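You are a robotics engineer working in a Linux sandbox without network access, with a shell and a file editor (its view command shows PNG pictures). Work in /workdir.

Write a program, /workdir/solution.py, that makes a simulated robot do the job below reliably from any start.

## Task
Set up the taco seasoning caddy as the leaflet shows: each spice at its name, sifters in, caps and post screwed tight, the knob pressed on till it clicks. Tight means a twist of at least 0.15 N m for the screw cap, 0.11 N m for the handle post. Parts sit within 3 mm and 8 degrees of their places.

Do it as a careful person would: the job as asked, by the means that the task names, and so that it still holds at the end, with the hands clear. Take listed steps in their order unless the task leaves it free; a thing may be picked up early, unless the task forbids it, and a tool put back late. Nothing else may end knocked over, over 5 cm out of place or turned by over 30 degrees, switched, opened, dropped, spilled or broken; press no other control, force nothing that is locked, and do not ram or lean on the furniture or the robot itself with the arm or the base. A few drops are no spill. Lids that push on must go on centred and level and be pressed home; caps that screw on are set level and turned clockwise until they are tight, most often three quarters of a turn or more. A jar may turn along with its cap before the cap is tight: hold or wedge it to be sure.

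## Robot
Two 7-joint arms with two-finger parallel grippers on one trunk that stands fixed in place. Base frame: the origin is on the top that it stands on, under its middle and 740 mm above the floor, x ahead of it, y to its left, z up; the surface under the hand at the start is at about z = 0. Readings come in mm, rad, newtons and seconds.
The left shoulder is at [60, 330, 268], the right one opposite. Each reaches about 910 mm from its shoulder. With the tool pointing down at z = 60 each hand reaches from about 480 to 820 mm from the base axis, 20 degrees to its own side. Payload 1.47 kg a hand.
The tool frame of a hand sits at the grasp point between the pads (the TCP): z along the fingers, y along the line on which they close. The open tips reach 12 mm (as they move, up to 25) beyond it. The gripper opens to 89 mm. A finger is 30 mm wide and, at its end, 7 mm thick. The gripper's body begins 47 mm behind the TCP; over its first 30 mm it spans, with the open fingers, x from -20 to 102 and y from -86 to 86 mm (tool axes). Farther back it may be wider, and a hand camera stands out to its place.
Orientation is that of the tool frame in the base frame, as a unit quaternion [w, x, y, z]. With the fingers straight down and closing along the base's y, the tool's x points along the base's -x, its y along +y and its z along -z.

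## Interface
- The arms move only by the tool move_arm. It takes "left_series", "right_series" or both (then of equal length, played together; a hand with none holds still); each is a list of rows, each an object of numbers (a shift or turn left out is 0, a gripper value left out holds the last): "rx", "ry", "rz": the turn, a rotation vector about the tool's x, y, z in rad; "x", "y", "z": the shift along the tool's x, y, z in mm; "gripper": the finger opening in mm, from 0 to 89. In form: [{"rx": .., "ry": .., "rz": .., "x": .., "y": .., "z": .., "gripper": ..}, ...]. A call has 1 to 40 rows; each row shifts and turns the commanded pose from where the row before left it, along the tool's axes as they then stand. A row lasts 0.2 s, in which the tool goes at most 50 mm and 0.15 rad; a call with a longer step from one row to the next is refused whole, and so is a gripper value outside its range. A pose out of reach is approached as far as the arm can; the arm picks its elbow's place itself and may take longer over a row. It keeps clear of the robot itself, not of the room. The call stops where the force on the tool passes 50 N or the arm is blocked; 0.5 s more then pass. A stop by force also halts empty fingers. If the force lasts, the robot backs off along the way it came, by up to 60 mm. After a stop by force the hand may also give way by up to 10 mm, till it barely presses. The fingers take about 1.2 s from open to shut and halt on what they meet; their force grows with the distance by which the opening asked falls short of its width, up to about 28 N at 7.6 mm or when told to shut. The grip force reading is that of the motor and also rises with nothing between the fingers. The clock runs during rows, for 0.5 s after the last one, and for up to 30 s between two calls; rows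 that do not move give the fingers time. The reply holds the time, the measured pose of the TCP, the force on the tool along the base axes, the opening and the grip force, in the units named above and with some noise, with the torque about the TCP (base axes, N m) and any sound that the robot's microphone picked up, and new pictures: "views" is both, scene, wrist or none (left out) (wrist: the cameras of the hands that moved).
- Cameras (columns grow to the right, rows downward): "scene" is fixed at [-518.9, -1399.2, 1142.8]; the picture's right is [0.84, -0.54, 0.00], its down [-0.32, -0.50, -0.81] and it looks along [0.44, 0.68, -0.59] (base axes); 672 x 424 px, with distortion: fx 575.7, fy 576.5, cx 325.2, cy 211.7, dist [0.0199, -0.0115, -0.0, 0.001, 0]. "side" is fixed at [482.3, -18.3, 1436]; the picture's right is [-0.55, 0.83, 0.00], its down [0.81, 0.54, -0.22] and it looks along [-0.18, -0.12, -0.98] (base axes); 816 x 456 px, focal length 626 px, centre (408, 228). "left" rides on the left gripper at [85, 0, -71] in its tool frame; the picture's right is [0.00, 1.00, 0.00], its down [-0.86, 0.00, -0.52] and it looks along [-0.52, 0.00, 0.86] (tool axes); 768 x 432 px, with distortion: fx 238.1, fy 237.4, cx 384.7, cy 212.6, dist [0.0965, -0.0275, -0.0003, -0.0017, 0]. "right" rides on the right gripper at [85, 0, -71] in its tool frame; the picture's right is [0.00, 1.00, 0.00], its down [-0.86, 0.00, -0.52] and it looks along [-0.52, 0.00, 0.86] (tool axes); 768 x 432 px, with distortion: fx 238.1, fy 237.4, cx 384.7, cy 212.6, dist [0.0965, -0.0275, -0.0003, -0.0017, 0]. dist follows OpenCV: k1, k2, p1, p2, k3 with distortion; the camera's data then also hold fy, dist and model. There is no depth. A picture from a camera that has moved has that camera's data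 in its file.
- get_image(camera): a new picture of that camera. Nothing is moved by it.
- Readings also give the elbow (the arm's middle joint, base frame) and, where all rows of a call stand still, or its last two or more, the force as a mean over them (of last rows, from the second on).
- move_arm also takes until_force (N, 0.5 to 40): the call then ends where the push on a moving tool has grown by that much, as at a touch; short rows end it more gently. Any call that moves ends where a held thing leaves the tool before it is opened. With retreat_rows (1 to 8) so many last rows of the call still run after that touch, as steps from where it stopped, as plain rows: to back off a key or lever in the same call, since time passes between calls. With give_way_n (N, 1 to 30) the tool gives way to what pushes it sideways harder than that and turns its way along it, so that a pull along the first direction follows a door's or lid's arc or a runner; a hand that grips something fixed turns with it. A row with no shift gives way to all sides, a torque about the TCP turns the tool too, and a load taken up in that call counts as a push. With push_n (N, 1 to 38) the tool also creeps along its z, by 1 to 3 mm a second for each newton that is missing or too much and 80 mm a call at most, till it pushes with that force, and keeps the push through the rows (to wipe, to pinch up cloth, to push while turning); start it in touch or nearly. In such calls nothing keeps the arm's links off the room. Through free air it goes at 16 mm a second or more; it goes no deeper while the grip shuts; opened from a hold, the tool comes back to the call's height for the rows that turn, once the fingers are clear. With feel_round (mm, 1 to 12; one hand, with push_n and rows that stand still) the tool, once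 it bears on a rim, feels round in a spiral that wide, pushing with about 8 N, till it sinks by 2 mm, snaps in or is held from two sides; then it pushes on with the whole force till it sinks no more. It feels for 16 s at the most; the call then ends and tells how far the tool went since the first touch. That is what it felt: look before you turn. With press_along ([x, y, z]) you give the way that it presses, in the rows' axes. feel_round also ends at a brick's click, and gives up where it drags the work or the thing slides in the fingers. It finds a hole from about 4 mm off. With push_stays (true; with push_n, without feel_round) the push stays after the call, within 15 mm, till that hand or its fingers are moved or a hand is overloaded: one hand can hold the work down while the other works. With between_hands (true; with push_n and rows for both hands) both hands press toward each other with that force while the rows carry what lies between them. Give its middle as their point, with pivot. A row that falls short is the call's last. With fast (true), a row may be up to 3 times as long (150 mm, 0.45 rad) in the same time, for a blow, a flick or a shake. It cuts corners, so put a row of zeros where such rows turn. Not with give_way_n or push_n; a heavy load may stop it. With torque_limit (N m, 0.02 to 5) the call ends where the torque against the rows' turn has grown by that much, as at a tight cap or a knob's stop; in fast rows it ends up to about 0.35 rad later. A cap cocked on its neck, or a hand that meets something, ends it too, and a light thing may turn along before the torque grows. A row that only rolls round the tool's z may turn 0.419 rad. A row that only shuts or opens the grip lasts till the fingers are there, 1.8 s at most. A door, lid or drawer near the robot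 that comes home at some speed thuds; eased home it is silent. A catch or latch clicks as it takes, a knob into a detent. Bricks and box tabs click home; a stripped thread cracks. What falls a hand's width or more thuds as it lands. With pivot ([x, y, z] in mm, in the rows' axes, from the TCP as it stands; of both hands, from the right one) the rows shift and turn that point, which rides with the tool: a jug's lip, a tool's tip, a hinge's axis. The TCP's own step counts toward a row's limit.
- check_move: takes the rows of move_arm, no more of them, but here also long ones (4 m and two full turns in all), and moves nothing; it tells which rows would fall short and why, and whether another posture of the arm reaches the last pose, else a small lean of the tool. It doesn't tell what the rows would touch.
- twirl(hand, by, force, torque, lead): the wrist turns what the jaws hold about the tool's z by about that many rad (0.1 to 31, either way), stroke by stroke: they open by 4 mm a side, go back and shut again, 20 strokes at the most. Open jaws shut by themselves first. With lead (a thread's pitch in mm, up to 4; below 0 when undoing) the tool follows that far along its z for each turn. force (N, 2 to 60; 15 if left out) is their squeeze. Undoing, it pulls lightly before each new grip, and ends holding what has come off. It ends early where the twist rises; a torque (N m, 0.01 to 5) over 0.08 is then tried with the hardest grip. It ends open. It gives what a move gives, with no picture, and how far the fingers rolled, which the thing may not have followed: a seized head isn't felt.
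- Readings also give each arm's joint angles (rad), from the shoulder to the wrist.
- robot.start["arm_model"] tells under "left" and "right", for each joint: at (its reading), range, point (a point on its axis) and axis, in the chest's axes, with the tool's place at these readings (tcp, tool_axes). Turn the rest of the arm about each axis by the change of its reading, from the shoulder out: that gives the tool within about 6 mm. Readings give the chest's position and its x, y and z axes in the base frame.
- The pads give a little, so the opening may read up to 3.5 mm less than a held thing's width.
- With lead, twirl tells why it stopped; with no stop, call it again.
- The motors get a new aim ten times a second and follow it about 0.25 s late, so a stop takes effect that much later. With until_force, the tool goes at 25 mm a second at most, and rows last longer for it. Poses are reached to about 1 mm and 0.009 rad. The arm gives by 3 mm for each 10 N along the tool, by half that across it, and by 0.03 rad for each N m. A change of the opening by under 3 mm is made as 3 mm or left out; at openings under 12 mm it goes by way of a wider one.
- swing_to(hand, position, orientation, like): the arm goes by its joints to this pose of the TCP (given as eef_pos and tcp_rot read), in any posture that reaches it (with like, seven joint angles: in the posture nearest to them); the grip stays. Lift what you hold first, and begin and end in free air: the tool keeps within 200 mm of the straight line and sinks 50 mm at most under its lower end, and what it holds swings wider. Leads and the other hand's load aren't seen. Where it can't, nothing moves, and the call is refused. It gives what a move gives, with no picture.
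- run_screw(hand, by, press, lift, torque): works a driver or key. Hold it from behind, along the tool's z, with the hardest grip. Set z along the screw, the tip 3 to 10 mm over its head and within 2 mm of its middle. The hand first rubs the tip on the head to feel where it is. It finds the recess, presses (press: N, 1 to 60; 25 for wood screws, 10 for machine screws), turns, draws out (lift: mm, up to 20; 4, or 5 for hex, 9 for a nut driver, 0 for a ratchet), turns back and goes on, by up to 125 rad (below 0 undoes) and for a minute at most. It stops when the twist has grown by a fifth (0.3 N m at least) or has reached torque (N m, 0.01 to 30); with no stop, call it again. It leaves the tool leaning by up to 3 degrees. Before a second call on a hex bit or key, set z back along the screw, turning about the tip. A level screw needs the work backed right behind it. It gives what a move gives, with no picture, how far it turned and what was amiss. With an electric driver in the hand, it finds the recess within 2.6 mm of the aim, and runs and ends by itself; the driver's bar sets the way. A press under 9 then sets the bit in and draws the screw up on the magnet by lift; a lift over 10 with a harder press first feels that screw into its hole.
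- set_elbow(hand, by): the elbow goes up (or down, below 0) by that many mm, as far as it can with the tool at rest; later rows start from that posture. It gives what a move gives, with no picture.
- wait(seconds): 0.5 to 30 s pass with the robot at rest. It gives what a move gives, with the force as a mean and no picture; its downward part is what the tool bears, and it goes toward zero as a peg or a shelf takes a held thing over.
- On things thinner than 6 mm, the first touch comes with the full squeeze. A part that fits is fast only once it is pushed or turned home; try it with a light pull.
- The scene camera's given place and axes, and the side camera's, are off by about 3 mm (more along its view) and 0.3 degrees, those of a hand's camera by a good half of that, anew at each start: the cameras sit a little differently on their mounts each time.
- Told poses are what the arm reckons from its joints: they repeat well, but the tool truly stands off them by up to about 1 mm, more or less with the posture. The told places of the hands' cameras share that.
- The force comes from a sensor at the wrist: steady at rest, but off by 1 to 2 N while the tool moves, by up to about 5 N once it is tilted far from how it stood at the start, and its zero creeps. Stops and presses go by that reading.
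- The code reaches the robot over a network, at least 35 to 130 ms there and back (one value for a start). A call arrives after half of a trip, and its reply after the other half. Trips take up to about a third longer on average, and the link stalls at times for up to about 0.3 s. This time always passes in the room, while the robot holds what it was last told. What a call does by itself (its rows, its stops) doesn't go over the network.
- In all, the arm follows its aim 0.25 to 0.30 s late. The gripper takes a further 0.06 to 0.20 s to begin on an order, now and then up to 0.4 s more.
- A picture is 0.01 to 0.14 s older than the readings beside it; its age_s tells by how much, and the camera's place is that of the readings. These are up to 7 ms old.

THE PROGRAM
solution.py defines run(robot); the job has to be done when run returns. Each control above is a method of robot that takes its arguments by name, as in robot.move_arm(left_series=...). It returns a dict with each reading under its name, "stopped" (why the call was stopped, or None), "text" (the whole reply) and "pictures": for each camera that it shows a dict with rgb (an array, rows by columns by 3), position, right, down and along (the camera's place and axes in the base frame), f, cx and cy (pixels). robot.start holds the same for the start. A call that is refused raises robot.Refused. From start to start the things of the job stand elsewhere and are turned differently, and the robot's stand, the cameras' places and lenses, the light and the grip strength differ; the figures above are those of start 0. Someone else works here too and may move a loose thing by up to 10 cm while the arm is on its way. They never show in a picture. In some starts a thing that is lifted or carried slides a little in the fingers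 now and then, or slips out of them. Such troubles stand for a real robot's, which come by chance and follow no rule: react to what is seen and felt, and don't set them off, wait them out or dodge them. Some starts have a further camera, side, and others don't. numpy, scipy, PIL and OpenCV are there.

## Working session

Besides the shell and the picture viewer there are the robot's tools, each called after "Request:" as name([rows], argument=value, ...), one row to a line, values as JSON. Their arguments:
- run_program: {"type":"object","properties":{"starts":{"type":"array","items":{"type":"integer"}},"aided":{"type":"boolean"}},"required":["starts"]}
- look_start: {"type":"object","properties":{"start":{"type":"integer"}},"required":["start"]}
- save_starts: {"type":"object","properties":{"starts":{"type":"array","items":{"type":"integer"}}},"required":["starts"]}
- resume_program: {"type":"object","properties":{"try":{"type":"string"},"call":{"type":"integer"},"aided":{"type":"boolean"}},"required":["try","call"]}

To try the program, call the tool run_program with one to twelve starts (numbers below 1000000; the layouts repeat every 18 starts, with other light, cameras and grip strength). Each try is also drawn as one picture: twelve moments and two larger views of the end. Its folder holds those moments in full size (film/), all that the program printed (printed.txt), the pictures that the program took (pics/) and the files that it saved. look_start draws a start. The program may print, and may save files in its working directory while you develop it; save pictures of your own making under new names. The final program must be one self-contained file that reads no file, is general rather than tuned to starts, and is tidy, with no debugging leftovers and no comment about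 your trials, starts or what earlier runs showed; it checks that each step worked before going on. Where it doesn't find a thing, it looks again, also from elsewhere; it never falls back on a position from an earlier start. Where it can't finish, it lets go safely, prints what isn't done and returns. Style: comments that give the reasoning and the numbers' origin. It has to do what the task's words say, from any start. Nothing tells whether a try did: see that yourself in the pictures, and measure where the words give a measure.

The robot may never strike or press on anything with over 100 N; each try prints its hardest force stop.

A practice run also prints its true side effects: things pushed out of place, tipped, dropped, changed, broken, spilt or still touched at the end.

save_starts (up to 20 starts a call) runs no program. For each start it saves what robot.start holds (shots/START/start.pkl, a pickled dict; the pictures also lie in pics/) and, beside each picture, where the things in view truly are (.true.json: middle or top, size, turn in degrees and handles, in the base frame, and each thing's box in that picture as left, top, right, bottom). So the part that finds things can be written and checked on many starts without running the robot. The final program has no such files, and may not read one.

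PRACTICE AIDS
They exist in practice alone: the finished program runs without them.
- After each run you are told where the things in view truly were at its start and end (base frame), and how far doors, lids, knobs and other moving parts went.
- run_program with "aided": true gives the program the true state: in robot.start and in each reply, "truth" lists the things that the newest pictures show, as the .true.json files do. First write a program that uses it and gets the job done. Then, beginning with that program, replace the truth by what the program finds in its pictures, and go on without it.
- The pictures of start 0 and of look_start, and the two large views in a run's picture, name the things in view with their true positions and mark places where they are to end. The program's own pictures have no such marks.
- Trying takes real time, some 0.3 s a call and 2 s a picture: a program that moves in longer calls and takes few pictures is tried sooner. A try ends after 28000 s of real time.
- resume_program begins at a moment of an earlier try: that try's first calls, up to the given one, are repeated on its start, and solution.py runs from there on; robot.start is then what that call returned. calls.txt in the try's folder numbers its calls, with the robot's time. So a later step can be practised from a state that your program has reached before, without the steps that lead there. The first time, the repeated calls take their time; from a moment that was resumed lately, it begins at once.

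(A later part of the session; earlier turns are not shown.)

Request:
run_program(starts=[3003,3010,3005,3008,190,197,199], aided=true)

```text
start 3003: the program ran to its end; ended at 2296 s after 1227 calls; force stops 0; side effects: none; picture: runs/022_start3003/film.png
truly, at the start (base frame, mm): chilli shaker middle [416.0, 487.0, 48.0], turned 52.0 degrees; cumin shaker middle [270.0, 540.0, 48.0], turned -92.0 degrees; paprika shaker middle [328.0, 475.0, 48.0], turned 43.0 degrees; garlic shaker middle [164.0, 488.0, 41.0], turned -33.0 degrees; oregano shaker middle [457.0, 392.0, 48.0], turned -146.0 degrees; sifter insert middle [252.0, 38.0, 14.0], turned 107.0 degrees; sifter insert middle [172.0, -36.0, 7.0], turned -61.0 degrees; sifter insert middle [284.0, -128.0, 14.0], turned -30.0 degrees; sifter insert middle [313.0, 46.0, 14.0], turned 95.0 degrees; sifter insert middle [317.0, -65.0, 14.0], turned -90.0 degrees; screw cap middle [383.0, 10.0, 19.0], turned -90.0 degrees; screw cap middle [383.0, -65.0, 19.0], turned -90.0 degrees; screw cap middle [352.0, -162.0, 19.0], turned -179.0 degrees; screw cap middle [463.0, 12.0, 19.0], turned 109.0 degrees; screw cap middle [448.0, -65.0, 19.0], turned -90.0 degrees; handle post middle [440.0, 543.0, 76.0], turned -89.0 degrees
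truly, at the end (base frame, mm): chilli shaker middle [410.0, -118.0, 48.0], turned 30.0 degrees; cumin shaker middle [409.0, -17.0, 48.0], turned -110.0 degrees; paprika shaker middle [549.0, -138.0, 41.0], turned 51.0 degrees; garlic shaker middle [331.0, -58.0, 48.0], turned -163.0 degrees; oregano shaker middle [309.0, -118.0, 48.0], turned -170.0 degrees; sifter insert middle [409.0, -17.0, 88.0], turned 101.0 degrees; sifter insert middle [309.0, -118.0, 88.0], turned -67.0 degrees; sifter insert middle [410.0, -118.0, 88.0], turned -90.0 degrees; sifter insert middle [331.0, -58.0, 88.0], turned 172.0 degrees; sifter insert middle [550.0, -138.0, 81.0], turned 133.0 degrees; screw cap middle [331.0, -58.0, 87.0], turned -37.0 degrees; screw cap middle [410.0, -118.0, 87.0], turned 124.0 degrees; screw cap middle [549.0, -138.0, 80.0], turned 73.0 degrees; screw cap middle [309.0, -118.0, 87.0], turned 3.0 degrees; screw cap middle [409.0, -17.0, 87.0], turned 167.0 degrees; handle post middle [345.0, 200.0, 91.0], turned -79.0 degrees
Not done: CHILLI, PAPRIKA, CUMIN, GARLIC, OREGANO, knob | [1227 2296s] END cpu 487 real 4067 pics 439 MB 306 |  troubles 23

start 3010: the program ran to its end; ended at 1901 s after 981 calls; force stops 0; side effects: caddy knob on the floor; picture: runs/022_start3010/film.png
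truly, at the start (base frame, mm): chilli shaker middle [411.0, 298.0, 48.0], turned 167.0 degrees; cumin shaker middle [172.0, 440.0, 41.0], turned -99.0 degrees; paprika shaker middle [263.0, 260.0, 48.0], turned -31.0 degrees; garlic shaker middle [169.0, 264.0, 41.0], turned -66.0 degrees; oregano shaker middle [349.0, 410.0, 48.0], turned 82.0 degrees; sifter insert middle [175.0, -142.0, 7.0], turned 78.0 degrees; sifter insert middle [180.0, -55.0, 7.0], turned -10.0 degrees; sifter insert middle [316.0, -229.0, 14.0], turned -96.0 degrees; sifter insert middle [250.0, -136.0, 14.0], turned -12.0 degrees; sifter insert middle [323.0, -76.0, 14.0], turned 149.0 degrees; screw cap middle [383.0, -90.0, 19.0], turned -90.0 degrees; screw cap middle [383.0, -165.0, 19.0], turned -90.0 degrees; screw cap middle [372.0, -293.0, 16.0], turned 85.0 degrees; screw cap middle [472.0, -77.0, 19.0], turned 75.0 degrees; screw cap middle [471.0, -178.0, 19.0], turned -87.0 degrees; handle post middle [440.0, 440.0, 76.0], turned -90.0 degrees
truly, at the end (base frame, mm): chilli shaker middle [280.0, 100.0, 63.0], turned -92.0 degrees; cumin shaker middle [324.0, 37.0, 63.0], turned -19.0 degrees; paprika shaker middle [398.0, 61.0, 63.0], turned -37.0 degrees; garlic shaker middle [399.0, 138.0, 63.0], turned -55.0 degrees; oregano shaker middle [325.0, 162.0, 63.0], turned -72.0 degrees; sifter insert middle [399.0, 138.0, 103.0], turned 81.0 degrees; sifter insert middle [325.0, 162.0, 103.0], turned 7.0 degrees; sifter insert middle [325.0, 38.0, 103.0], turned -103.0 degrees; sifter insert middle [398.0, 62.0, 103.0], turned -17.0 degrees; sifter insert middle [280.0, 101.0, 103.0], turned 146.0 degrees; screw cap middle [398.0, 61.0, 102.0], turned 164.0 degrees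; screw cap middle [280.0, 100.0, 102.0], turned 170.0 degrees; screw cap middle [325.0, 162.0, 102.0], turned 43.0 degrees; screw cap middle [399.0, 138.0, 102.0], turned -20.0 degrees; screw cap middle [324.0, 37.0, 102.0], turned 169.0 degrees; handle post middle [345.0, 100.0, 91.0], turned -37.0 degrees
Not done: knob | [981 1901s] END cpu 476 real 3668 pics 368 MB 307 |  troubles 13

start 3005: the program ran to its end; ended at 2200 s after 1071 calls; force stops 0; side effects: none; picture: runs/022_start3005/film.png
truly, at the start (base frame, mm): chilli shaker middle [367.0, 251.0, 48.0], turned -59.0 degrees; cumin shaker middle [200.0, 336.0, 45.0], turned 9.0 degrees; paprika shaker middle [270.0, 265.0, 48.0], turned -90.0 degrees; garlic shaker middle [177.0, 148.0, 41.0], turned 46.0 degrees; oregano shaker middle [468.0, 272.0, 48.0], turned -94.0 degrees; sifter insert middle [319.0, -346.0, 14.0], turned -15.0 degrees; sifter insert middle [177.0, -172.0, 7.0], turned -90.0 degrees; sifter insert middle [249.0, -191.0, 14.0], turned -49.0 degrees; sifter insert middle [317.0, -190.0, 14.0], turned -90.0 degrees; sifter insert middle [262.0, -287.0, 14.0], turned 51.0 degrees; screw cap middle [383.0, -190.0, 19.0], turned -90.0 degrees; screw cap middle [383.0, -265.0, 19.0], turned -90.0 degrees; screw cap middle [397.0, -365.0, 19.0], turned -31.0 degrees; screw cap middle [481.0, -198.0, 19.0], turned 127.0 degrees; screw cap middle [448.0, -265.0, 19.0], turned -90.0 degrees; handle post middle [440.0, 340.0, 76.0], turned -90.0 degrees
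truly, at the end (base frame, mm): chilli shaker middle [279.0, 0.0, 63.0], turned 178.0 degrees; cumin shaker middle [325.0, -63.0, 63.0], turned -108.0 degrees; paprika shaker middle [399.0, -39.0, 63.0], turned -127.0 degrees; garlic shaker middle [399.0, 38.0, 63.0], turned 35.0 degrees; oregano shaker middle [325.0, 63.0, 63.0], turned -73.0 degrees; sifter insert middle [280.0, 1.0, 103.0], turned 43.0 degrees; sifter insert middle [325.0, 63.0, 104.0], turned -93.0 degrees; sifter insert middle [399.0, 39.0, 103.0], turned -34.0 degrees; sifter insert middle [399.0, -39.0, 103.0], turned -97.0 degrees; sifter insert middle [325.0, -62.0, 103.0], turned 47.0 degrees; screw cap middle [399.0, 38.0, 102.0], turned 169.0 degrees; screw cap middle [399.0, -39.0, 102.0], turned 166.0 degrees; screw cap middle [325.0, 63.0, 102.0], turned -60.0 degrees; screw cap middle [279.0, 0.0, 102.0], turned 24.0 degrees; screw cap middle [325.0, -63.0, 102.0], turned 170.0 degrees; handle post middle [345.0, 0.0, 91.0], turned 120.0 degrees
The caddy is set up. | [1071 2200s] END cpu 934 real 4405 pics 376 MB 285 |  troubles 24

start 3008: the program ran to its end; ended at 2275 s after 1126 calls; force stops 0; side effects: none; picture: runs/022_start3008/film.png
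truly, at the start (base frame, mm): chilli shaker middle [459.0, 175.0, 48.0], turned -152.0 degrees; cumin shaker middle [320.0, 340.0, 48.0], turned -145.0 degrees; paprika shaker middle [223.0, 239.0, 48.0], turned 111.0 degrees; garlic shaker middle [169.0, 162.0, 41.0], turned -114.0 degrees; oregano shaker middle [471.0, 249.0, 48.0], turned 104.0 degrees; sifter insert middle [224.0, -164.0, 14.0], turned -172.0 degrees; sifter insert middle [173.0, -144.0, 7.0], turned -176.0 degrees; sifter insert middle [290.0, -319.0, 14.0], turned 64.0 degrees; sifter insert middle [223.0, -227.0, 14.0], turned -27.0 degrees; sifter insert middle [301.0, -156.0, 14.0], turned -46.0 degrees; screw cap middle [383.0, -190.0, 19.0], turned -90.0 degrees; screw cap middle [383.0, -265.0, 19.0], turned -90.0 degrees; screw cap middle [337.0, -419.0, 12.0], turned 93.0 degrees; screw cap middle [492.0, -196.0, 17.0], turned 105.0 degrees; screw cap middle [448.0, -265.0, 19.0], turned -90.0 degrees; handle post middle [440.0, 340.0, 76.0], turned -90.0 degrees
truly, at the end (base frame, mm): chilli shaker middle [571.0, -315.0, 41.0], turned -170.0 degrees; cumin shaker middle [325.0, -63.0, 63.0], turned -108.0 degrees; paprika shaker middle [398.0, -39.0, 63.0], turned 145.0 degrees; garlic shaker middle [398.0, 38.0, 63.0], turned -144.0 degrees; oregano shaker middle [291.0, -313.0, 48.0], turned -120.0 degrees; sifter insert middle [321.0, 8.0, 29.0], turned 83.0 degrees; sifter insert middle [173.0, -144.0, 7.0], turned -176.0 degrees; sifter insert middle [398.0, -39.0, 104.0], turned 56.0 degrees; sifter insert middle [223.0, -227.0, 14.0], turned -27.0 degrees; sifter insert middle [571.0, -314.0, 82.0], turned -35.0 degrees; screw cap middle [383.0, -190.0, 19.0], turned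 -90.0 degrees; screw cap middle [383.0, -265.0, 19.0], turned -90.0 degrees; screw cap middle [337.0, -419.0, 12.0], turned 93.0 degrees; screw cap middle [492.0, -196.0, 17.0], turned 105.0 degrees; screw cap middle [448.0, -265.0, 19.0], turned -90.0 degrees; handle post middle [440.0, 340.0, 76.0], turned -90.0 degrees
Not done: CHILLI, cap of CHILLI, cap of PAPRIKA, CUMIN, sifter of CUMIN, cap of CUMIN, GAR | [1126 2275s] END cpu 1185 real 3800 pics 475 MB 302 |  troubles 41

start 190: the program ran to its end; ended at 1282 s after 641 calls; force stops 0; side effects: none; picture: runs/022_start190/film.png
truly, at the start (base frame, mm): chilli shaker middle [439.0, 295.0, 48.0], turned -57.0 degrees; cumin shaker middle [175.0, 426.0, 41.0], turned -47.0 degrees; paprika shaker middle [282.0, 370.0, 48.0], turned -72.0 degrees; garlic shaker middle [206.0, 308.0, 45.0], turned -76.0 degrees; oregano shaker middle [407.0, 378.0, 48.0], turned -129.0 degrees; sifter insert middle [240.0, -55.0, 14.0], turned 17.0 degrees; sifter insert middle [248.0, -132.0, 14.0], turned 98.0 degrees; sifter insert middle [303.0, -221.0, 14.0], turned 13.0 degrees; sifter insert middle [245.0, -234.0, 14.0], turned 29.0 degrees; sifter insert middle [317.0, -165.0, 14.0], turned -90.0 degrees; screw cap middle [383.0, -90.0, 19.0], turned -90.0 degrees; screw cap middle [383.0, -165.0, 19.0], turned -90.0 degrees; screw cap middle [373.0, -293.0, 16.0], turned -36.0 degrees; screw cap middle [448.0, -90.0, 19.0], turned -90.0 degrees; screw cap middle [461.0, -159.0, 19.0], turned -118.0 degrees; handle post middle [441.0, 456.0, 76.0], turned -89.0 degrees
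truly, at the end (base frame, mm): chilli shaker middle [279.0, 100.0, 63.0], turned -93.0 degrees; cumin shaker middle [325.0, 37.0, 63.0], turned -109.0 degrees; paprika shaker middle [398.0, 61.0, 63.0], turned -38.0 degrees; garlic shaker middle [399.0, 139.0, 63.0], turned 35.0 degrees; oregano shaker middle [325.0, 163.0, 63.0], turned -164.0 degrees; sifter insert middle [326.0, 163.0, 103.0], turned 18.0 degrees; sifter insert middle [399.0, 62.0, 103.0], turned 91.0 degrees; sifter insert middle [324.0, 37.0, 103.0], turned 9.0 degrees; sifter insert middle [399.0, 140.0, 103.0], turned 34.0 degrees; sifter insert middle [280.0, 101.0, 103.0], turned -93.0 degrees; screw cap middle [325.0, 37.0, 102.0], turned 168.0 degrees; screw cap middle [398.0, 61.0, 102.0], turned 164.0 degrees; screw cap middle [279.0, 100.0, 102.0], turned -79.0 degrees; screw cap middle [399.0, 139.0, 102.0], turned 175.0 degrees; screw cap middle [325.0, 163.0, 102.0], turned 143.0 degrees; handle post middle [345.0, 100.0, 91.0], turned -110.0 degrees
The caddy is set up. | [641 1282s] END cpu 165 real 2517 pics 214 MB 281 |  troubles 5

start 197: the program ran to its end; ended at 1073 s after 535 calls; force stops 0; side effects: none; picture: runs/022_start197/film.png
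truly, at the start (base frame, mm): chilli shaker middle [367.0, 251.0, 48.0], turned -59.0 degrees; cumin shaker middle [200.0, 336.0, 45.0], turned 9.0 degrees; paprika shaker middle [270.0, 265.0, 48.0], turned -90.0 degrees; garlic shaker middle [177.0, 148.0, 41.0], turned 46.0 degrees; oregano shaker middle [468.0, 272.0, 48.0], turned -94.0 degrees; sifter insert middle [319.0, -346.0, 14.0], turned -15.0 degrees; sifter insert middle [177.0, -172.0, 7.0], turned -90.0 degrees; sifter insert middle [249.0, -191.0, 14.0], turned -49.0 degrees; sifter insert middle [317.0, -190.0, 14.0], turned -90.0 degrees; sifter insert middle [262.0, -287.0, 14.0], turned 51.0 degrees; screw cap middle [383.0, -190.0, 19.0], turned -90.0 degrees; screw cap middle [383.0, -265.0, 19.0], turned -90.0 degrees; screw cap middle [397.0, -365.0, 19.0], turned -31.0 degrees; screw cap middle [481.0, -198.0, 19.0], turned 127.0 degrees; screw cap middle [448.0, -265.0, 19.0], turned -90.0 degrees; handle post middle [440.0, 340.0, 76.0], turned -90.0 degrees
truly, at the end (base frame, mm): chilli shaker middle [279.0, 0.0, 63.0], turned -90.0 degrees; cumin shaker middle [325.0, -63.0, 63.0], turned -109.0 degrees; paprika shaker middle [398.0, -38.0, 63.0], turned -127.0 degrees; garlic shaker middle [399.0, 39.0, 63.0], turned 35.0 degrees; oregano shaker middle [325.0, 63.0, 63.0], turned -75.0 degrees; sifter insert middle [280.0, 1.0, 103.0], turned -15.0 degrees; sifter insert middle [325.0, -62.0, 103.0], turned -95.0 degrees; sifter insert middle [326.0, 63.0, 103.0], turned -49.0 degrees; sifter insert middle [399.0, -38.0, 103.0], turned -97.0 degrees; sifter insert middle [399.0, 39.0, 103.0], turned 56.0 degrees; screw cap middle [279.0, 0.0, 102.0], turned 170.0 degrees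; screw cap middle [398.0, -38.0, 102.0], turned 164.0 degrees; screw cap middle [399.0, 39.0, 102.0], turned -126.0 degrees; screw cap middle [325.0, 63.0, 102.0], turned 24.0 degrees; screw cap middle [325.0, -63.0, 102.0], turned 170.0 degrees; handle post middle [345.0, 0.0, 91.0], turned 56.0 degrees
The caddy is set up. | [535 1073s] END cpu 93 real 2231 pics 174 MB 288 |  troubles 2

start 199: the program ran to its end; ended at 983 s after 477 calls; force stops 0; side effects: none; picture: runs/022_start199/film.png
truly, at the start (base frame, mm): chilli shaker middle [385.0, 330.0, 48.0], turned -1.0 degrees; cumin shaker middle [170.0, 336.0, 41.0], turned 104.0 degrees; paprika shaker middle [307.0, 157.0, 48.0], turned -170.0 degrees; garlic shaker middle [193.0, 184.0, 44.0], turned 26.0 degrees; oregano shaker middle [454.0, 268.0, 48.0], turned -153.0 degrees; sifter insert middle [228.0, -186.0, 14.0], turned -177.0 degrees; sifter insert middle [173.0, -168.0, 7.0], turned -23.0 degrees; sifter insert middle [287.0, -325.0, 14.0], turned -115.0 degrees; sifter insert middle [317.0, -190.0, 14.0], turned -90.0 degrees; sifter insert middle [294.0, -258.0, 14.0], turned 33.0 degrees; screw cap middle [383.0, -190.0, 19.0], turned -90.0 degrees; screw cap middle [383.0, -265.0, 19.0], turned -90.0 degrees; screw cap middle [383.0, -340.0, 19.0], turned -90.0 degrees; screw cap middle [481.0, -179.0, 19.0], turned 9.0 degrees; screw cap middle [448.0, -265.0, 19.0], turned -90.0 degrees; handle post middle [440.0, 340.0, 76.0], turned -90.0 degrees
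truly, at the end (base frame, mm): chilli shaker middle [279.0, 0.0, 63.0], turned -2.0 degrees; cumin shaker middle [325.0, -63.0, 63.0], turned -19.0 degrees; paprika shaker middle [398.0, -39.0, 63.0], turned 144.0 degrees; garlic shaker middle [399.0, 39.0, 63.0], turned 33.0 degrees; oregano shaker middle [324.0, 62.0, 63.0], turned -163.0 degrees; sifter insert middle [399.0, 39.0, 103.0], turned -173.0 degrees; sifter insert middle [324.0, 62.0, 103.0], turned -22.0 degrees; sifter insert middle [325.0, -62.0, 103.0], turned -119.0 degrees; sifter insert middle [280.0, 1.0, 103.0], turned -77.0 degrees; sifter insert middle [398.0, -39.0, 103.0], turned 29.0 degrees; screw cap middle [398.0, -39.0, 102.0], turned 166.0 degrees; screw cap middle [325.0, -63.0, 102.0], turned -178.0 degrees; screw cap middle [279.0, 0.0, 102.0], turned 163.0 degrees; screw cap middle [324.0, 62.0, 102.0], turned -90.0 degrees; screw cap middle [399.0, 39.0, 102.0], turned 169.0 degrees; handle post middle [345.0, 0.0, 91.0], turned 41.0 degrees
The caddy is set up. | [477 982s] END cpu 50 real 1921 pics 149 MB 285 |  troubles 0
```

```bash
cd /workdir && cat lv.sh && for s in 3003 3010 3008 190 197; do echo "=== $s"; grep -E "TROUBLE|DROPPED|looking again|Stopped|Not done" runs/022_start$s/log.txt | grep -v "looking again" | cut -c1-170; done
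```

```text
#!/bin/bash
# lv.sh run a b [all] : log lines for calls a..b
if [ -n "$4" ]; then awk -F'[][ ]' -v a=$2 -v b=$3 '$2>=a && $2<=b' runs/$1/log.txt | cut -c1-260; else awk -F'[][ ]' -v a=$2 -v b=$3 '$2>=a && $2<=b' runs/$1/log.txt | grep -v '    \. \|follow_caddy True' | cut -c1-230; fi
=== 3003
[44 96s] TROUBLE in refit the CUMIN is not where it was seen
[76 168s] DROPPED CHILLI row 15/18 [279.7 197.  113.3]
[76 168s] TROUBLE in carry dev drop
[150 273s] DROPPED GARLIC row 15/21 [388.8 297.5 110.4]
[150 273s] TROUBLE in carry dev drop
[228 415s] TROUBLE in advance the GARLIC was set down for a better grasp
[310 534s] DROPPED sifter row 10/16 [378.5 109.2 150.5]
[310 534s] TROUBLE in carry dev drop
[419 723s] TROUBLE in advance the sifter was set down for a better grasp
[459 810s] TROUBLE in advance the sifter was set down for a better grasp
[500 892s] TROUBLE in advance the sifter was set down for a better grasp
[650 1225s] DROPPED cap row 11/19 [454.4 160.2 157.2]
[650 1225s] TROUBLE in carry dev drop
[711 1346s] TROUBLE in carry there is no free way for the cap
[714 1371s] TROUBLE in advance the cap was set down for a better grasp
[743 1419s] TROUBLE in pick the fingers met something on their way to the cap
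[782 1492s] TROUBLE in advance the cap was set down for a better grasp
[819 1552s] TROUBLE in advance the cap was set down for a better grasp
[922 1810s] DROPPED knob row 17/22 [360.  161.9 209. ]
[922 1810s] TROUBLE in carry dev drop
[1007 1947s] TROUBLE in advance the PAPRIKA was taken out to get at the knob
[1043 1998s] TROUBLE in advance the CUMIN was taken out to get at the knob
[1081 2060s] TROUBLE in advance the GARLIC was taken out to get at the knob
[1117 2115s] TROUBLE in advance the CHILLI was taken out to get at the knob
[1154 2172s] TROUBLE in advance the OREGANO was taken out to get at the knob
[1175 2197s] TROUBLE in advance no knob is to be found or grasped
[1200 2240s] TROUBLE in advance no knob is to be found or grasped
[1224 2280s] TROUBLE in advance no knob is to be found or grasped
Stopped: no knob is to be found or grasped
Not done: CHILLI, PAPRIKA, CUMIN, GARLIC, OREGANO, knob
=== 3010
[51 92s] DROPPED CHILLI row 6/18 [296.5 227.1 158.3]
[51 92s] TROUBLE in carry dev drop
[82 162s] TROUBLE in check_hold the PAPRIKA has slid in the fingers
[83 163s] TROUBLE in free_hand the PAPRIKA slipped in the fingers
[122 242s] TROUBLE in refit the CUMIN is not where it was seen
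[177 346s] DROPPED OREGANO row 13/24 [268.7 249.2  98.8]
[177 346s] TROUBLE in carry dev drop
[232 453s] DROPPED CUMIN row 26/31 [321.5  76.7 112.3]
[232 453s] TROUBLE in carry dev drop
[299 572s] TROUBLE in refit the CUMIN is not where it was seen
[336 662s] TROUBLE in advance the CUMIN was set down for a better grasp
[706 1518s] DROPPED knob row 19/29 [358.7 -14.  153.1]
[706 1518s] TROUBLE in carry dev drop
[772 1602s] TROUBLE in advance no knob is to be found or grasped
[840 1699s] TROUBLE in advance no knob is to be found or grasped
[908 1792s] TROUBLE in advance no knob is to be found or grasped
[977 1887s] TROUBLE in advance no knob is to be found or grasped
Stopped: no knob is to be found or grasped
Not done: knob
=== 3008
[135 201s] DROPPED OREGANO row 10/14 [342.   76.6 118. ]
[135 201s] TROUBLE in carry dev drop
[239 342s] DROPPED sifter row 2/10 [ 263.8 -125.8  104. ]
[239 342s] TROUBLE in carry dev drop
[273 412s] DROPPED sifter row 8/15 [342.2  -9.1 150.4]
[273 412s] TROUBLE in carry dev drop
[354 574s] TROUBLE in advance the CHILLI was taken out to get at the sifter
[385 641s] TROUBLE in carry there is no free way for the OREGANO
[388 646s] TROUBLE in advance the OREGANO was taken out to get at the sifter
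[419 714s] TROUBLE in carry there is no free way for the OREGANO
[422 720s] TROUBLE in advance the OREGANO was taken out to get at the sifter
[457 797s] TROUBLE in advance the OREGANO was taken out to get at the sifter
[488 863s] TROUBLE in carry there is no free way for the CUMIN
[491 868s] TROUBLE in advance the CUMIN was taken out to get at the sifter
[516 924s] TROUBLE in pick there is no way to grasp the CUMIN
[547 989s] TROUBLE in carry there is no free way for the CUMIN
[550 994s] TROUBLE in advance the CUMIN was taken out to get at the sifter
[581 1060s] TROUBLE in carry there is no free way for the CUMIN
[584 1065s] TROUBLE in advance the CUMIN was taken out to get at the sifter
[609 1124s] TROUBLE in pick there is no way to grasp the CUMIN
[640 1190s] TROUBLE in carry there is no free way for the CUMIN
[643 1195s] TROUBLE in advance the CUMIN was taken out to get at the sifter
[668 1255s] TROUBLE in pick there is no way to grasp the CUMIN
[693 1316s] TROUBLE in pick there is no way to grasp the CUMIN
[718 1375s] TROUBLE in pick there is no way to grasp the CUMIN
[749 1441s] TROUBLE in carry there is no free way for the CUMIN
[752 1446s] TROUBLE in advance the CUMIN was taken out to get at the sifter
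[782 1509s] TROUBLE in pick there is no way to grasp the CUMIN
[807 1568s] TROUBLE in pick there is no way to grasp the CUMIN
[832 1627s] TROUBLE in pick there is no way to grasp the CUMIN
[857 1688s] TROUBLE in pick there is no way to grasp the CUMIN
[882 1751s] TROUBLE in pick there is no way to grasp the CUMIN
[907 1810s] TROUBLE in pick there is no way to grasp the CUMIN
[938 1875s] TROUBLE in carry there is no free way for the CUMIN
[941 1880s] TROUBLE in advance the CUMIN was taken out to get at the sifter
[972 1946s] TROUBLE in carry there is no free way for the GARLIC
[975 1951s] TROUBLE in advance the GARLIC was taken out to get at the sifter
[1006 2016s] TROUBLE in carry there is no free way for the GARLIC
[1009 2021s] TROUBLE in advance the GARLIC was taken out to get at the sifter
[1040 2086s] TROUBLE in carry there is no free way for the GARLIC
[1043 2091s] TROUBLE in advance the GARLIC was taken out to get at the sifter
[1068 2149s] TROUBLE in pick there is no way to grasp the GARLIC
[1098 2212s] TROUBLE in pick there is no way to grasp the GARLIC
[1123 2269s] TROUBLE in pick there is no way to grasp the CUMIN
Stopped: there is no way to grasp the CUMIN
Not done: CHILLI, cap of CHILLI, cap of PAPRIKA, CUMIN, sifter of CUMIN, cap of CUMIN, GARLIC, sifter of GARLIC, cap of GARLIC, OREGANO, sifter of OREGANO, cap of OREGANO
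=== 190
[93 158s] TROUBLE in carry the CUMIN slipped in the fingers
[163 275s] TROUBLE in refit the CUMIN is not where it was seen
[199 344s] TROUBLE in advance the CUMIN was set down for a better grasp
[235 416s] TROUBLE in advance the CUMIN was set down for a better grasp
[409 683s] TROUBLE in refit the cap is not where it was seen
=== 197
[202 316s] TROUBLE in refit the sifter is not where it was seen
[423 797s] TROUBLE in refit the cap is not where it was seen
```

```bash
cd /workdir && ./lv.sh 022_start3008 273 460 | cut -c1-250 | head -90
```

```text
[273 412s] DROPPED sifter row 8/15 [342.2  -9.1 150.4]
[273 412s] TROUBLE in carry dev drop
[294 435s] seat look_again new sifter off [ 0.1 -0.   1.3] tilt 0.7 q 0.08 rating 0.8 n 2 err [ 0.3 77.7  4.6] sifter tilt 0
[294 435s] take_stock sift[320,7,29]/2/r17 sift[223,-226,16]/11/r13 sift[173,-144,9]/11/r13 cap[383,-265,19]/2/r20 cap[383,-190,19]/2/r19 cap[448,-265,19]/1/r17 cap[492,-195,18]/16/r13 cap[336,-418,11]/1/r11 knob[448,-339,19]/6/r1
[294 435s] choose NONE (3.8s)
[339 518s] take_stock sift[223,-227,14]/1/r22 sift[321,7,29]/1/r22 sift[173,-144,6]/0/r20. (62.5s)
[339 518s] choose NONE (4.1s)
[339 518s] shove sifter None 
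[339 518s] shove sifter None 
[344 555s] refit CHILLI [278.1  -0.1  63. ] tilt 0.0 q 0.47 last 0.45 err [ 0.1 -0.1  0. ] chilli tilt 0 tints [15.  8.  2. 51.  2.] 
[347 559s] refit CHILLI [278.1  -0.5  63. ] tilt 0.0 q 0.49 last 0.27 err [ 0.1 -0.5  0. ] chilli tilt 0 tints [21. 13.  1. 34.  1.] 
[348 561s] take_hold CHILLI foot [-0.4  0.  62.1] lean -0.1 
[350 562s] check_hold foot [-0.4 -0.  62.1] q 0.33 err [0.1 0.1 0.2] chilli tilt 0 
[354 574s] TROUBLE in advance the CHILLI was taken out to get at the sifter
[375 601s] seat look_again new sifter off [ 1.5  0.  -3.3] tilt 1.2 q 0.07 rating 0.4 n 2 err [-41.2  -7.7  74.9] sifter tilt 0
[375 601s] take_stock CHIL[570,-315,41]/0/r13 sift[320,7,29]/1/r14 sift[222,-226,14]/2/r11 sift[173,-143,8]/3/r10 cap[383,-265,19]/2/r20 cap[383,-190,19]/1/r18 cap[448,-264,18]/1/r17 cap[336,-419,11]/1/r15 cap[492,-195,17]/16/r11 
[375 601s] choose NONE (3.5s)
[375 601s] shove sifter None 
[375 601s] shove sifter None 
[379 634s] refit OREGANO [324.   62.5  63. ] tilt 0.0 q 0.46 last 0.45 err [-1.  -0.5  0. ] oregano tilt 0 tints [ 0.  0.  1.  5. 68.] 
[382 638s] refit OREGANO [324.5  62.6  63. ] tilt 0.0 q 0.50 last 0.27 err [-0.5 -0.4  0. ] oregano tilt 0 tints [ 0.  0.  2.  4. 65.] 
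[383 640s] take_hold OREGANO foot [ 0.5  0.  61.6] lean -0.0 
[385 641s] check_hold foot [ 0.5  0.  60.3] q 0.54 err [-0.1  0.2  1. ] oregano tilt 0 
[385 641s] TROUBLE in carry there is no free way for the OREGANO
[388 646s] TROUBLE in advance the OREGANO was taken out to get at the sifter
[409 673s] seat look_again new shaker off [ 1.7 -0.1 -0.3] tilt 2.0 q 0.41 rating 10.4 n 2 err [-0.5 -0.6 -0.3] oregano tilt 0
[409 673s] take_stock CHIL[570,-315,41]/0/r13 OREG[324,63,64]/0/r20 sift[320,7,29]/3/r16 sift[173,-144,9]/11/r14 sift[223,-227,17]/13/r12 cap[383,-264,19]/4/r17 cap[383,-190,19]/2/r17 cap[447,-264,18]/2/r14 cap[491,-195,16]/17/r12
[409 673s] choose NONE (4.0s)
[409 673s] shove sifter None 
[409 673s] shove sifter None 
[413 706s] refit OREGANO [324.3  63.3  63. ] tilt 0.0 q 0.45 last 0.37 err [-0.7  0.3  0. ] oregano tilt 0 tints [ 0.  0.  1.  5. 67.] 
[416 711s] refit OREGANO [324.3  63.1  63. ] tilt 0.0 q 0.51 last 0.33 err [-0.7  0.1  0. ] oregano tilt 0 tints [ 0.  0.  1.  4. 64.] 
[417 713s] take_hold OREGANO foot [-8.6  0.  62. ] lean 0.1 
[419 714s] check_hold foot [-8.6  0.  60.5] q 0.48 err [ 0.2 -0.2  1.7] oregano tilt 0 
[419 714s] TROUBLE in carry there is no free way for the OREGANO
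[422 720s] TROUBLE in advance the OREGANO was taken out to get at the sifter
[443 744s] seat look_again new shaker off [ 2.3  0.1 -0.1] tilt 2.3 q 0.42 rating 10.7 n 2 err [ 0.  -0.5 -0.2] oregano tilt 0
[443 744s] take_stock CHIL[570,-315,41]/0/r13 OREG[324,63,64]/0/r20 OREG[324,63,64]/0/r0 sift[320,7,29]/1/r16 sift[173,-144,8]/12/r14 sift[223,-227,16]/11/r12 cap[383,-190,19]/2/r17 cap[383,-265,19]/4/r17 cap[448,-264,18]/2/r13 ca
[443 744s] choose NONE (4.1s)
[443 744s] shove sifter None 
[443 744s] shove sifter None 
[447 777s] refit OREGANO [323.8  63.1  63.1] tilt 5.0 q 0.47 last 0.46 err [-1.2  0.1  0.1] oregano tilt 0 tints [ 0.  0.  1.  5. 70.] 
[450 781s] refit OREGANO [324.2  63.4  63. ] tilt 0.0 q 0.47 last 0.23 err [-0.8  0.4  0. ] oregano tilt 0 tints [ 0.  0.  1.  4. 63.] 
[451 783s] take_hold OREGANO foot [-15.6   0.   70. ] lean 4.6 
[453 784s] check_hold foot [-15.5  -0.1  68.4] q 0.47 err [-0.8  0.6  2.1] oregano tilt 0 
[457 797s] TROUBLE in advance the OREGANO was taken out to get at the sifter
```

```bash
cd /workdir && ./lv.sh 022_start3003 915 1230 | cut -c1-220 | grep -v refit | head -70
```

```text
[919 1802s] take_hold knob foot [-0.6  0.  31.4] lean -0.1 
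[921 1804s] check_hold foot [-0.6 -0.  31.4] q 0.52  
[922 1810s] DROPPED knob row 17/22 [360.  161.9 209. ]
[922 1810s] TROUBLE in carry dev drop
[944 1839s] seat look_again new knob off [0.6 0.3 1.3] tilt 1.4 q 0.10 rating 0.2 n 2 
[944 1839s] take_stock knob[355,173,45]/55/r5. (3.0s)
[944 1839s] choose NONE (3.5s)
[992 1908s] take_stock knob[355,173,45]/54/r5. (9.2s)
[992 1908s] choose NONE (3.7s)
[992 1908s] shove knob None 
[992 1908s] shove knob None 
[1001 1936s] take_hold PAPRIKA foot [ 0.  -0.  61.8] lean -0.0 
[1003 1937s] check_hold foot [ 0.  -0.  61.8] q 0.45 err [-0.4  0.6  0.1] paprika tilt 0 
[1007 1947s] TROUBLE in advance the PAPRIKA was taken out to get at the knob
[1028 1969s] seat look_again new cap off [-2.   0.5 -2.5] tilt 3.1 q 0.16 rating 0.4 n 2 err [ -2.  -75.    2.7] screw tilt 0
[1028 1969s] take_stock PAPR[549,-138,41]/0/r16 knob[355,173,45]/53/r6. (3.8s)
[1028 1969s] choose NONE (3.5s)
[1028 1969s] shove knob None 
[1028 1969s] shove knob None 
[1037 1988s] take_hold CUMIN foot [39.2  0.  55.6] lean -40.0 
[1039 1989s] check_hold foot [39.2  0.  55.6] q 0.42 err [-0.7  0.2  0.3] cumin tilt 0 
[1043 1998s] TROUBLE in advance the CUMIN was taken out to get at the knob
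[1066 2028s] seat look_again new cap off [-1.1  0.1 -0.3] tilt 1.7 q 0.09 rating 0.4 n 2 err [ 43.2 -61.5   4.9] screw tilt 0
[1066 2028s] take_stock PAPR[549,-138,41]/0/r16 CUMI[409,-17,48]/0/r18 knob[354,174,45]/56/r7. (3.4s)
[1066 2028s] choose NONE (3.0s)
[1066 2028s] shove knob None 
[1066 2028s] shove knob None 
[1075 2049s] take_hold GARLIC foot [ 0.1  0.  61.9] lean 0.0 
[1077 2050s] check_hold foot [ 0.1  0.  61.9] q 0.37 err [ 0.2  0.  -0.2] garlic tilt 0 
[1081 2060s] TROUBLE in advance the GARLIC was taken out to get at the knob
[1102 2082s] seat look_again new cap off [ 0.9 -0.5 -0.4] tilt 1.5 q 0.05 rating 0.4 n 2 err [ 73.5 -23.6   4.8] screw tilt 0
[1102 2082s] take_stock PAPR[549,-138,41]/0/r16 CUMI[409,-17,48]/0/r18 GARL[289,-17,48]/0/r16 knob[355,174,45]/56/r7. (3.5s)
[1102 2082s] choose NONE (3.3s)
[1102 2082s] shove knob None 
[1102 2082s] shove knob None 
[1111 2103s] take_hold CHILLI foot [ 0.2  0.  61.9] lean -0.1 
[1113 2104s] check_hold foot [ 0.2 -0.  60.2] q 0.49 err [-0.8  0.4  1.4] chilli tilt 0 
[1117 2115s] TROUBLE in advance the CHILLI was taken out to get at the knob
[1140 2142s] seat look_again new cap off [0.2 0.8 0.1] tilt 0.6 q 0.15 rating 0.7 n 2 err [-46.2 -60.9   5.3] screw tilt 0
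[1140 2142s] take_stock CHIL[409,-118,50]/0/r24 PAPR[549,-138,41]/0/r16 CUMI[409,-17,48]/0/r18 GARL[289,-17,48]/0/r16 knob[354,173,45]/55/r6. (3.1s)
[1140 2142s] choose NONE (4.3s)
[1140 2142s] shove knob None 
[1140 2142s] shove knob None 
[1148 2160s] take_hold OREGANO foot [-0.2  0.  62.1] lean 0.2 
[1150 2161s] check_hold foot [-0.2  0.  60.9] q 0.46 err [-0.3  0.6  0.7] oregano tilt 0 
[1154 2172s] TROUBLE in advance the OREGANO was taken out to get at the knob
[1175 2197s] seat look_again new cap off [0.1 0.6 0.5] tilt 0.7 q 0.08 rating 0.2 n 2 err [-84.8 281.2  20.7] screw tilt 0
[1175 2197s] take_stock CHIL[409,-118,50]/0/r24 PAPR[549,-138,41]/0/r16 CUMI[409,-17,48]/0/r18 OREG[309,-117,49]/0/r17 GARL[289,-17,48]/0/r16 knob[355,174,44]/57/r6. (3.1s)
[1175 2197s] choose NONE (3.7s)
[1175 2197s] shove knob None 
[1175 2197s] shove knob None 
[1175 2197s] TROUBLE in advance no knob is to be found or grasped
[1200 2240s] seat look_again new knob off [1.2 2.3 3.2] tilt 1.2 q 0.09 rating 0.1 n 2 
[1200 2240s] take_stock CHIL[409,-118,50]/0/r24 PAPR[549,-138,41]/0/r16 CUMI[409,-17,48]/0/r18 OREG[309,-117,49]/0/r17 GARL[289,-17,48]/0/r16 knob[355,173,45]/56/r8. (3.5s)
[1200 2240s] choose NONE (5.9s)
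[1200 2240s] shove knob None 
[1200 2240s] shove knob None 
[1200 2240s] TROUBLE in advance no knob is to be found or grasped
[1224 2280s] seat look_again new knob off [0.4 2.3 2.2] tilt 0.8 q 0.07 rating 0.1 n 2 
[1224 2280s] take_stock CHIL[409,-118,50]/0/r24 PAPR[549,-138,41]/0/r16 CUMI[409,-17,48]/0/r18 OREG[309,-117,49]/0/r17 GARL[289,-17,48]/0/r16 knob[355,173,45]/56/r8. (3.6s)
[1224 2280s] choose NONE (5.4s)
[1224 2280s] shove knob None 
[1224 2280s] shove knob None 
[1224 2280s] TROUBLE in advance no knob is to be found or grasped
[1227 2296s] END cpu 487 real 4067 pics 439 MB 306
```

View /workdir/runs/022_start3003/film.png

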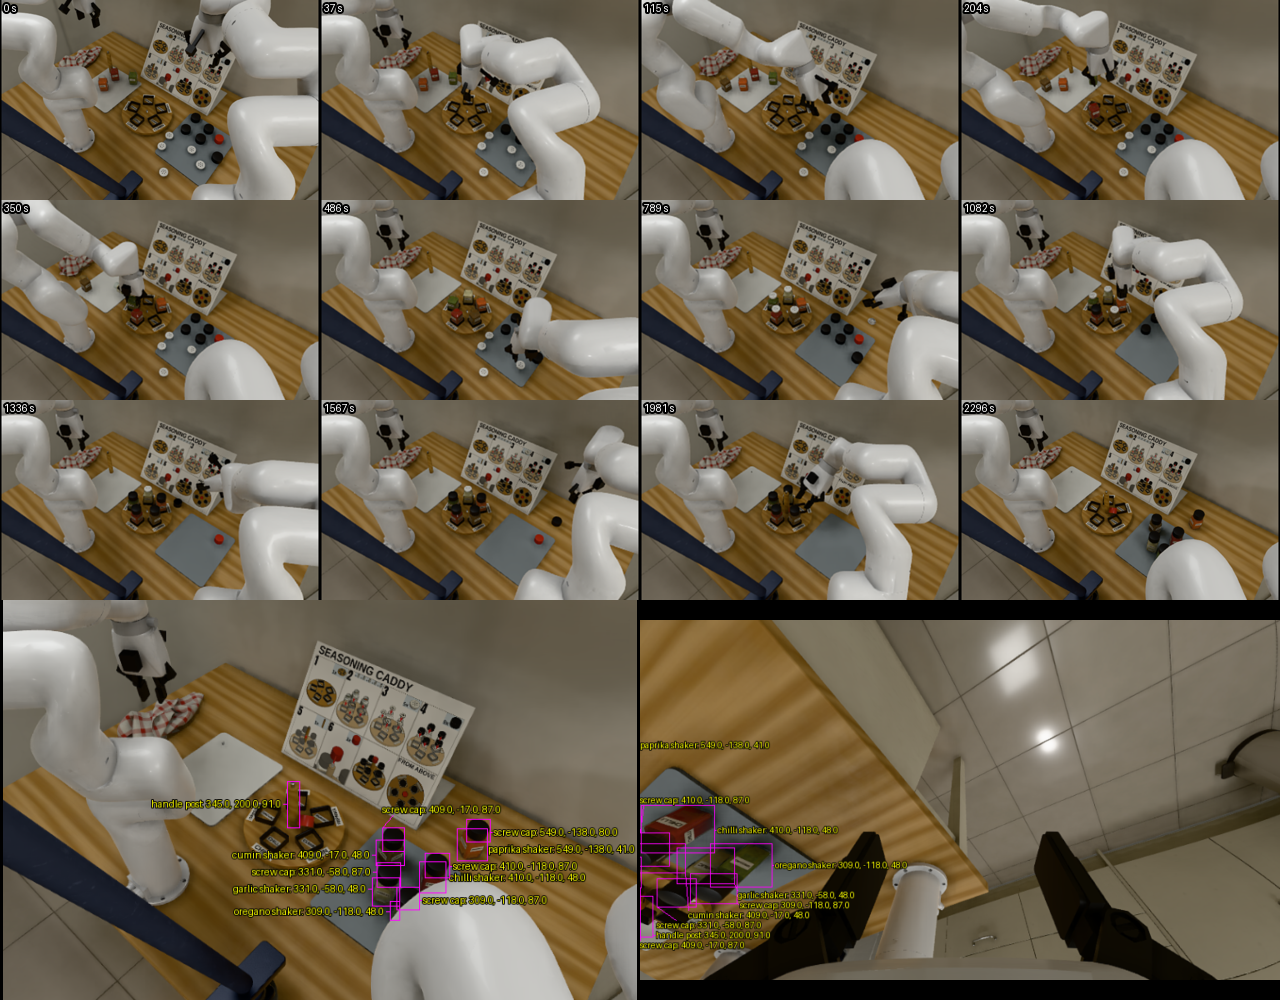

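```bash
cd /workdir && cat tj.py fake.py t31.py t49.py; ls runs/022_start3008/ | sed -n '1,400p' | grep -E "s03[78]" | tr '\n' ' '
```

```text
# rebuild a Job offline from a dev run's shot file
from tl import *
import types, os, re
def rawshot(f):
    p=pickle.load(open(f,'rb')); p['rgb']=cv2.imdecode(p['rgb'],cv2.IMREAD_COLOR); return p
def shot(f,cam=None):
    p=rawshot(f)
    if cam is None: cam=Camera(); cam.mount=p['mount']; cam.wood=p['wood']
    s=Shot(p,cam,p['tool'],p['opening']); s.p=p; s.truth=p['truth']; s.name=f; return s
def set_tool(job,h,T,q=None,opening=None):
    arm=job.left if h=='left' else job.right; x,y,z,w=Rotation.from_matrix(T[:3,:3]).as_quat()
    arm.readings[h+'_eef_pos']=T[:3,3]; arm.readings[h+'_tcp_rot']=[w,x,y,z]; arm.aim=T
    arm.readings[h+'_joint angles']=arm.solve(T,roll=3.1) if q is None else q
    if opening is not None: arm.readings[h+'_gripper_width']=opening
    return arm
def job_at(run,n):
    st=pickle.load(open('shots/0/start.pkl','rb')); job=Job(types.SimpleNamespace(start=st,Refused=Exception))
    fs=sorted(glob.glob(run+'/s[0-9]*.pkl')); f=[x for x in fs if int(x[-8:-4])<=n][-1]; p=rawshot(f)
    if 'solids' in p:
        def mk(d):
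            s=Solid.__new__(Solid); s.__dict__.update(d); return s
        job.room.fixed,job.room.mats=[[mk(d) for d in l] for l in p['solids']]; job.room.leaflet=p['leaflet']; job.room.mats=dict(zip((1,-1),job.room.mats))
    else: job.scout.find_furniture([shot(x) for x in fs[:10]])
    job.room.caddy=p['caddy']
    for k,name,T,m in p['parts']:
        part=Part({q.name:q for q in KINDS}[k],T); part.name=name; job.room.parts.append(part)
        if m: job.room.mounted[part]=np.linalg.inv(p['caddy'])@T
    set_tool(job,p['hand'],p['tool'],p.get('joints'),p['opening'])
    return job,p
# kinematic stand-in for the robot: runs Worker.pick / lay_down / carry without pictures
from tj import *
class Fake:
    Refused=type('R',(Exception,),{})
    def __init__(s,job): s.job=job; s.worst={}; s.q={}
    def note(s,arm,T):
        room=s.job.room; but=[s.part]
        c=clearance(hand_balls(arm.opening),T,room.things(but)+room.ground())[0]; s.worst['clear']=min(s.worst.get('clear',99),c)
        if c<-1: import traceback; print('   HIT',round(c,1),T[:3,3].round(),[f.name for f in traceback.extract_stack()[-8:-4]])
    def put(s,arm,T,q):
        x,y,z,w=Rotation.from_matrix(T[:3,:3]).as_quat(); h=arm.name
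        return {h+'_eef_pos':T[:3,3].copy(),h+'_tcp_rot':[w,x,y,z],h+'_joint angles':q,'text':'','stopped':None}
    def move_arm(s,**k):
        h='left' if 'left_series' in k else 'right'; arm=getattr(s.job,h); T=arm.tool; q=arm.joints; w=arm.opening
        for r in k[h+'_series']:
            T=T@pose([r.get(a,0) for a in 'xyz'],turn([r.get('r'+a,0) for a in 'xyz'])); w=r.get('gripper',w)
            q2=arm.solve(T,q,3.1)
            if q2 is None: s.worst['lost']=s.worst.get('lost',0)+1
            else: q=q2
            if 'until_force' not in k: s.note(arm,T)
        rep=s.put(arm,T,q); rep[h+'_gripper_width']=max(w,s.part.kind.width); return rep
    def swing_to(s,hand,position,orientation,like):
        arm=getattr(s.job,hand); w,x,y,z=orientation; return s.put(arm,pose(position,Rotation.from_quat((x,y,z,w)).as_matrix()),np.array(like))
def chain(job,part,arm,slot):
    f=Fake(job); f.part=part; arm.robot=f; arm.look=lambda:None; job.scout.refit=lambda *a:None
    w=job.workers[arm]; out=[]; t=time.time(); set_tool(job,arm.name,pointing((300,arm.side*580,240),arm.side*30*DEG),opening=60)
    def feel(shift,force): arm.move(shifted(arm.aim,(-20*UP if arm.held else shift))); return False
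    arm.feel=feel
    try:
      for step in range(6):
        plan=w.plan(part,slot)
        if plan is None: raise Trouble('NONE')
        straight=w.pick(part,slot,plan); T=arm.tool; grasp=arm.held[1]
        out.append(f"L{lean_of(grasp)/DEG:.0f} sl{180-tilt(T)/DEG:.0f} j{arm.joints[6]:.1f}")
        if straight:
            w.carry([shifted(g,(part.kind.rim+14-part.kind.rest)*UP) for g in w.planner.settings(arm,part,grasp,slot.seats(part.kind.rest),slot.beside,gap=-2)])
            arm.held=None; job.scout.park(arm)
            return True,out+[str({k:round(float(v),1) for k,v in f.worst.items()})],time.time()-t
        w.lay_down(); out[-1]+=f" >{part.centre[:2].round()} t{tilt(part.T)/DEG:.0f} j{arm.joints[6]:.1f}"
        part.T=shifted(part.T,(job.room.height(part.centre[:2])[0]-part.hull[:,2].min())*UP)
        if tilt(part.T)<0.8: part.T=pose((*part.centre[:2],job.room.height(part.centre[:2])[0]),about_z(bearing(part.T[:,1])))
        n=len(job.scout.views(arm,arm.tool[:3,3]*(1,1,0))),len(job.scout.scan(arm))
        if n!=(2,5): out[-1]+=f' views{n}'
    except Trouble as e: out.append(str(e))
    return False,out,time.time()-t
# Monte Carlo: a part fallen in among the shakers
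from fake import *
rng=np.random.default_rng(int(sys.argv[1])); N=int(sys.argv[2]); kinds=[KD[k] for k in sys.argv[3].split(',')]
for it in range(N):
    run=rng.choice(['016_start0','016_start3','016_start8','016_start5','016_start7'])
    job,p=job_at('runs/'+run,50); room=job.room; kind=kinds[it%len(kinds)]
    room.parts=[q for q in room.parts if q not in room.mounted]; room.mounted={}
    slots=[]
    for k in range(5):
        a=Slot(room,SHAKER,'j%d'%k,POCKETS[k]); b=Slot(room,SIFTER,'s',POCKETS[k],a); slots+=[a,b,Slot(room,CAP,'c',POCKETS[k],b)]
    a=Slot(room,POST,'p',np.eye(4)); slots+=[a,Slot(room,KNOB,'k',np.eye(4),a)]; job.slots=slots
    for kk in KINDS:
        ss=[s for s in slots if s.kind is kk]; ps=[q for q in room.parts if q.kind is kk]; rng.shuffle(ss); rng.shuffle(ps)
        ps+=[Part(kk,np.eye(4)) for _ in range(len(ss)-len(ps))]
        for s,q in list(zip(ss,ps))[:-1 if kk is kind else None]: s.fill(q,kk.home); s.done=True
        if kk is kind: slot,part=ss[-1],ps[len(ss)-1]; break
    arm=job.left if kind in (SHAKER,POST) else job.right
    if part not in room.parts: room.parts.append(part)
    while True:
        r,a=rng.uniform(0,105),rng.uniform(0,6.3); xy=room.caddy[:2,3]+r*np.array([np.cos(a),np.sin(a)])
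        tl=rng.choice([20,25,30,80,100] if kind is POST else [0,180,90,20,45,160])
        R=about_z(rng.uniform(0,6.3))@turn((0,tl*DEG,0))
        part.T=pose((*xy,22)-R@kind.middle*(1,1,0)-UP*(kind.hull@R[2]).min(),R)
        for up in range(0,17,2):
            pts=held_balls(part,shifted(part.T,up*UP)); pts=np.vstack([pts,np.c_[apply(shifted(part.T,up*UP),np.outer(np.linspace(kind.radius,kind.height-kind.radius,12) if not kind.flat else [kind.height/2],UP)),np.full(1 if kind.flat else 12,min(kind.radius,kind.height/2))]])
            if clearance(pts,np.eye(4),room.things([part]))[0]>-0.5: break
        else: continue
        part.T=shifted(part.T,up*UP); break
    if os.environ.get('I') and str(it) not in os.environ['I'].split(','): continue
    f=Fake(job); arm.robot=f; arm.look=lambda:None; job.scout.refit=lambda *a:None; job.arm=arm
    w=job.workers[arm]; w.check_hold=lambda s:None; t=time.time(); set_tool(job,arm.name,pointing((300,arm.side*580,240),arm.side*30*DEG),opening=60)
    def feel(shift,force): arm.move(shifted(arm.aim,(-20*UP if arm.held else shift))); return False
    arm.feel=feel; out=[]; ok=False
    op=w.pick
    def pick(p,*a): f.part=p; return op(p,*a)
    w.pick=pick; w.shove=lambda p:None
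    for step in range(5):
        try:
            c=job.choose(kind)
            if c:
                if c[2] is not arm: out.append('other arm'); ok=True; break
                st=w.pick(part,slot,c[3]); out.append(f'grasp slant {180-tilt(arm.tool)/DEG:.0f} st {st}'); w.lay_down(); ok=True; break
            job.make_room(kind)
        except Trouble as e:
            out.append(str(e)[4:22])
            if 'taken out' not in str(e): ok='pushed' in str(e); break
    print('OK ' if ok else 'BAD',run[-1],kind.name,f'r{r:.0f} a{a/DEG:.0f} tilt {tl} up {up}',f'{time.time()-t:.0f}s',' | '.join(out),{k:round(float(v),1) for k,v in f.worst.items()},flush=True)
from tj import *
run=sys.argv[1]; P=np.array(eval(sys.argv[2]),float); a,b=int(sys.argv[3]),int(sys.argv[4]); half=float(sys.argv[5]) if len(sys.argv)>5 else 110
c=[]
for f in sorted(glob.glob(run+'/s[0-9]*.pkl')):
    if not a<=int(f[-8:-4])<=b: continue
    p=pickle.load(open(f,'rb')); R=np.array([p['right'],p['down'],p['along']]); q=R@(P-p['position'])
    if q[2]>30 and abs(q[0]/q[2])<1.35 and abs(q[1]/q[2])<0.75: c.append((norm(q),f,tuple(np.round(np.array(p['position'])/30))))
seen=set(); tiles=[]
for d,f,k in sorted(c):
    if k in seen: continue
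    s=shot(f); uv=s.pixels(P)
    if not s.sees(uv,d*0.5): continue
    seen.add(k); r=half*238/apply(s.view,P)[2]
    M=np.array([[200/r,0,200-uv[0]*200/r],[0,200/r,200-uv[1]*200/r]]); im=cv2.warpAffine(s.rgb,M,(400,400),flags=cv2.INTER_CUBIC)
    cv2.putText(im,f"{f[-8:-4]} {s.eye.round().astype(int).tolist()}",(4,16),0,0.5,(255,255,0),1); tiles.append(im)
    if len(tiles)==6: break
while len(tiles)%3: tiles.append(tiles[0]*0)
Image.fromarray(np.vstack([np.hstack(tiles[i:i+3]) for i in range(0,len(tiles),3)])).save('tmp/v.png')
s0371.pkl s0373.pkl s0375.pkl s0377.pkl s0379.pkl s0382.pkl s0385.pkl 
```

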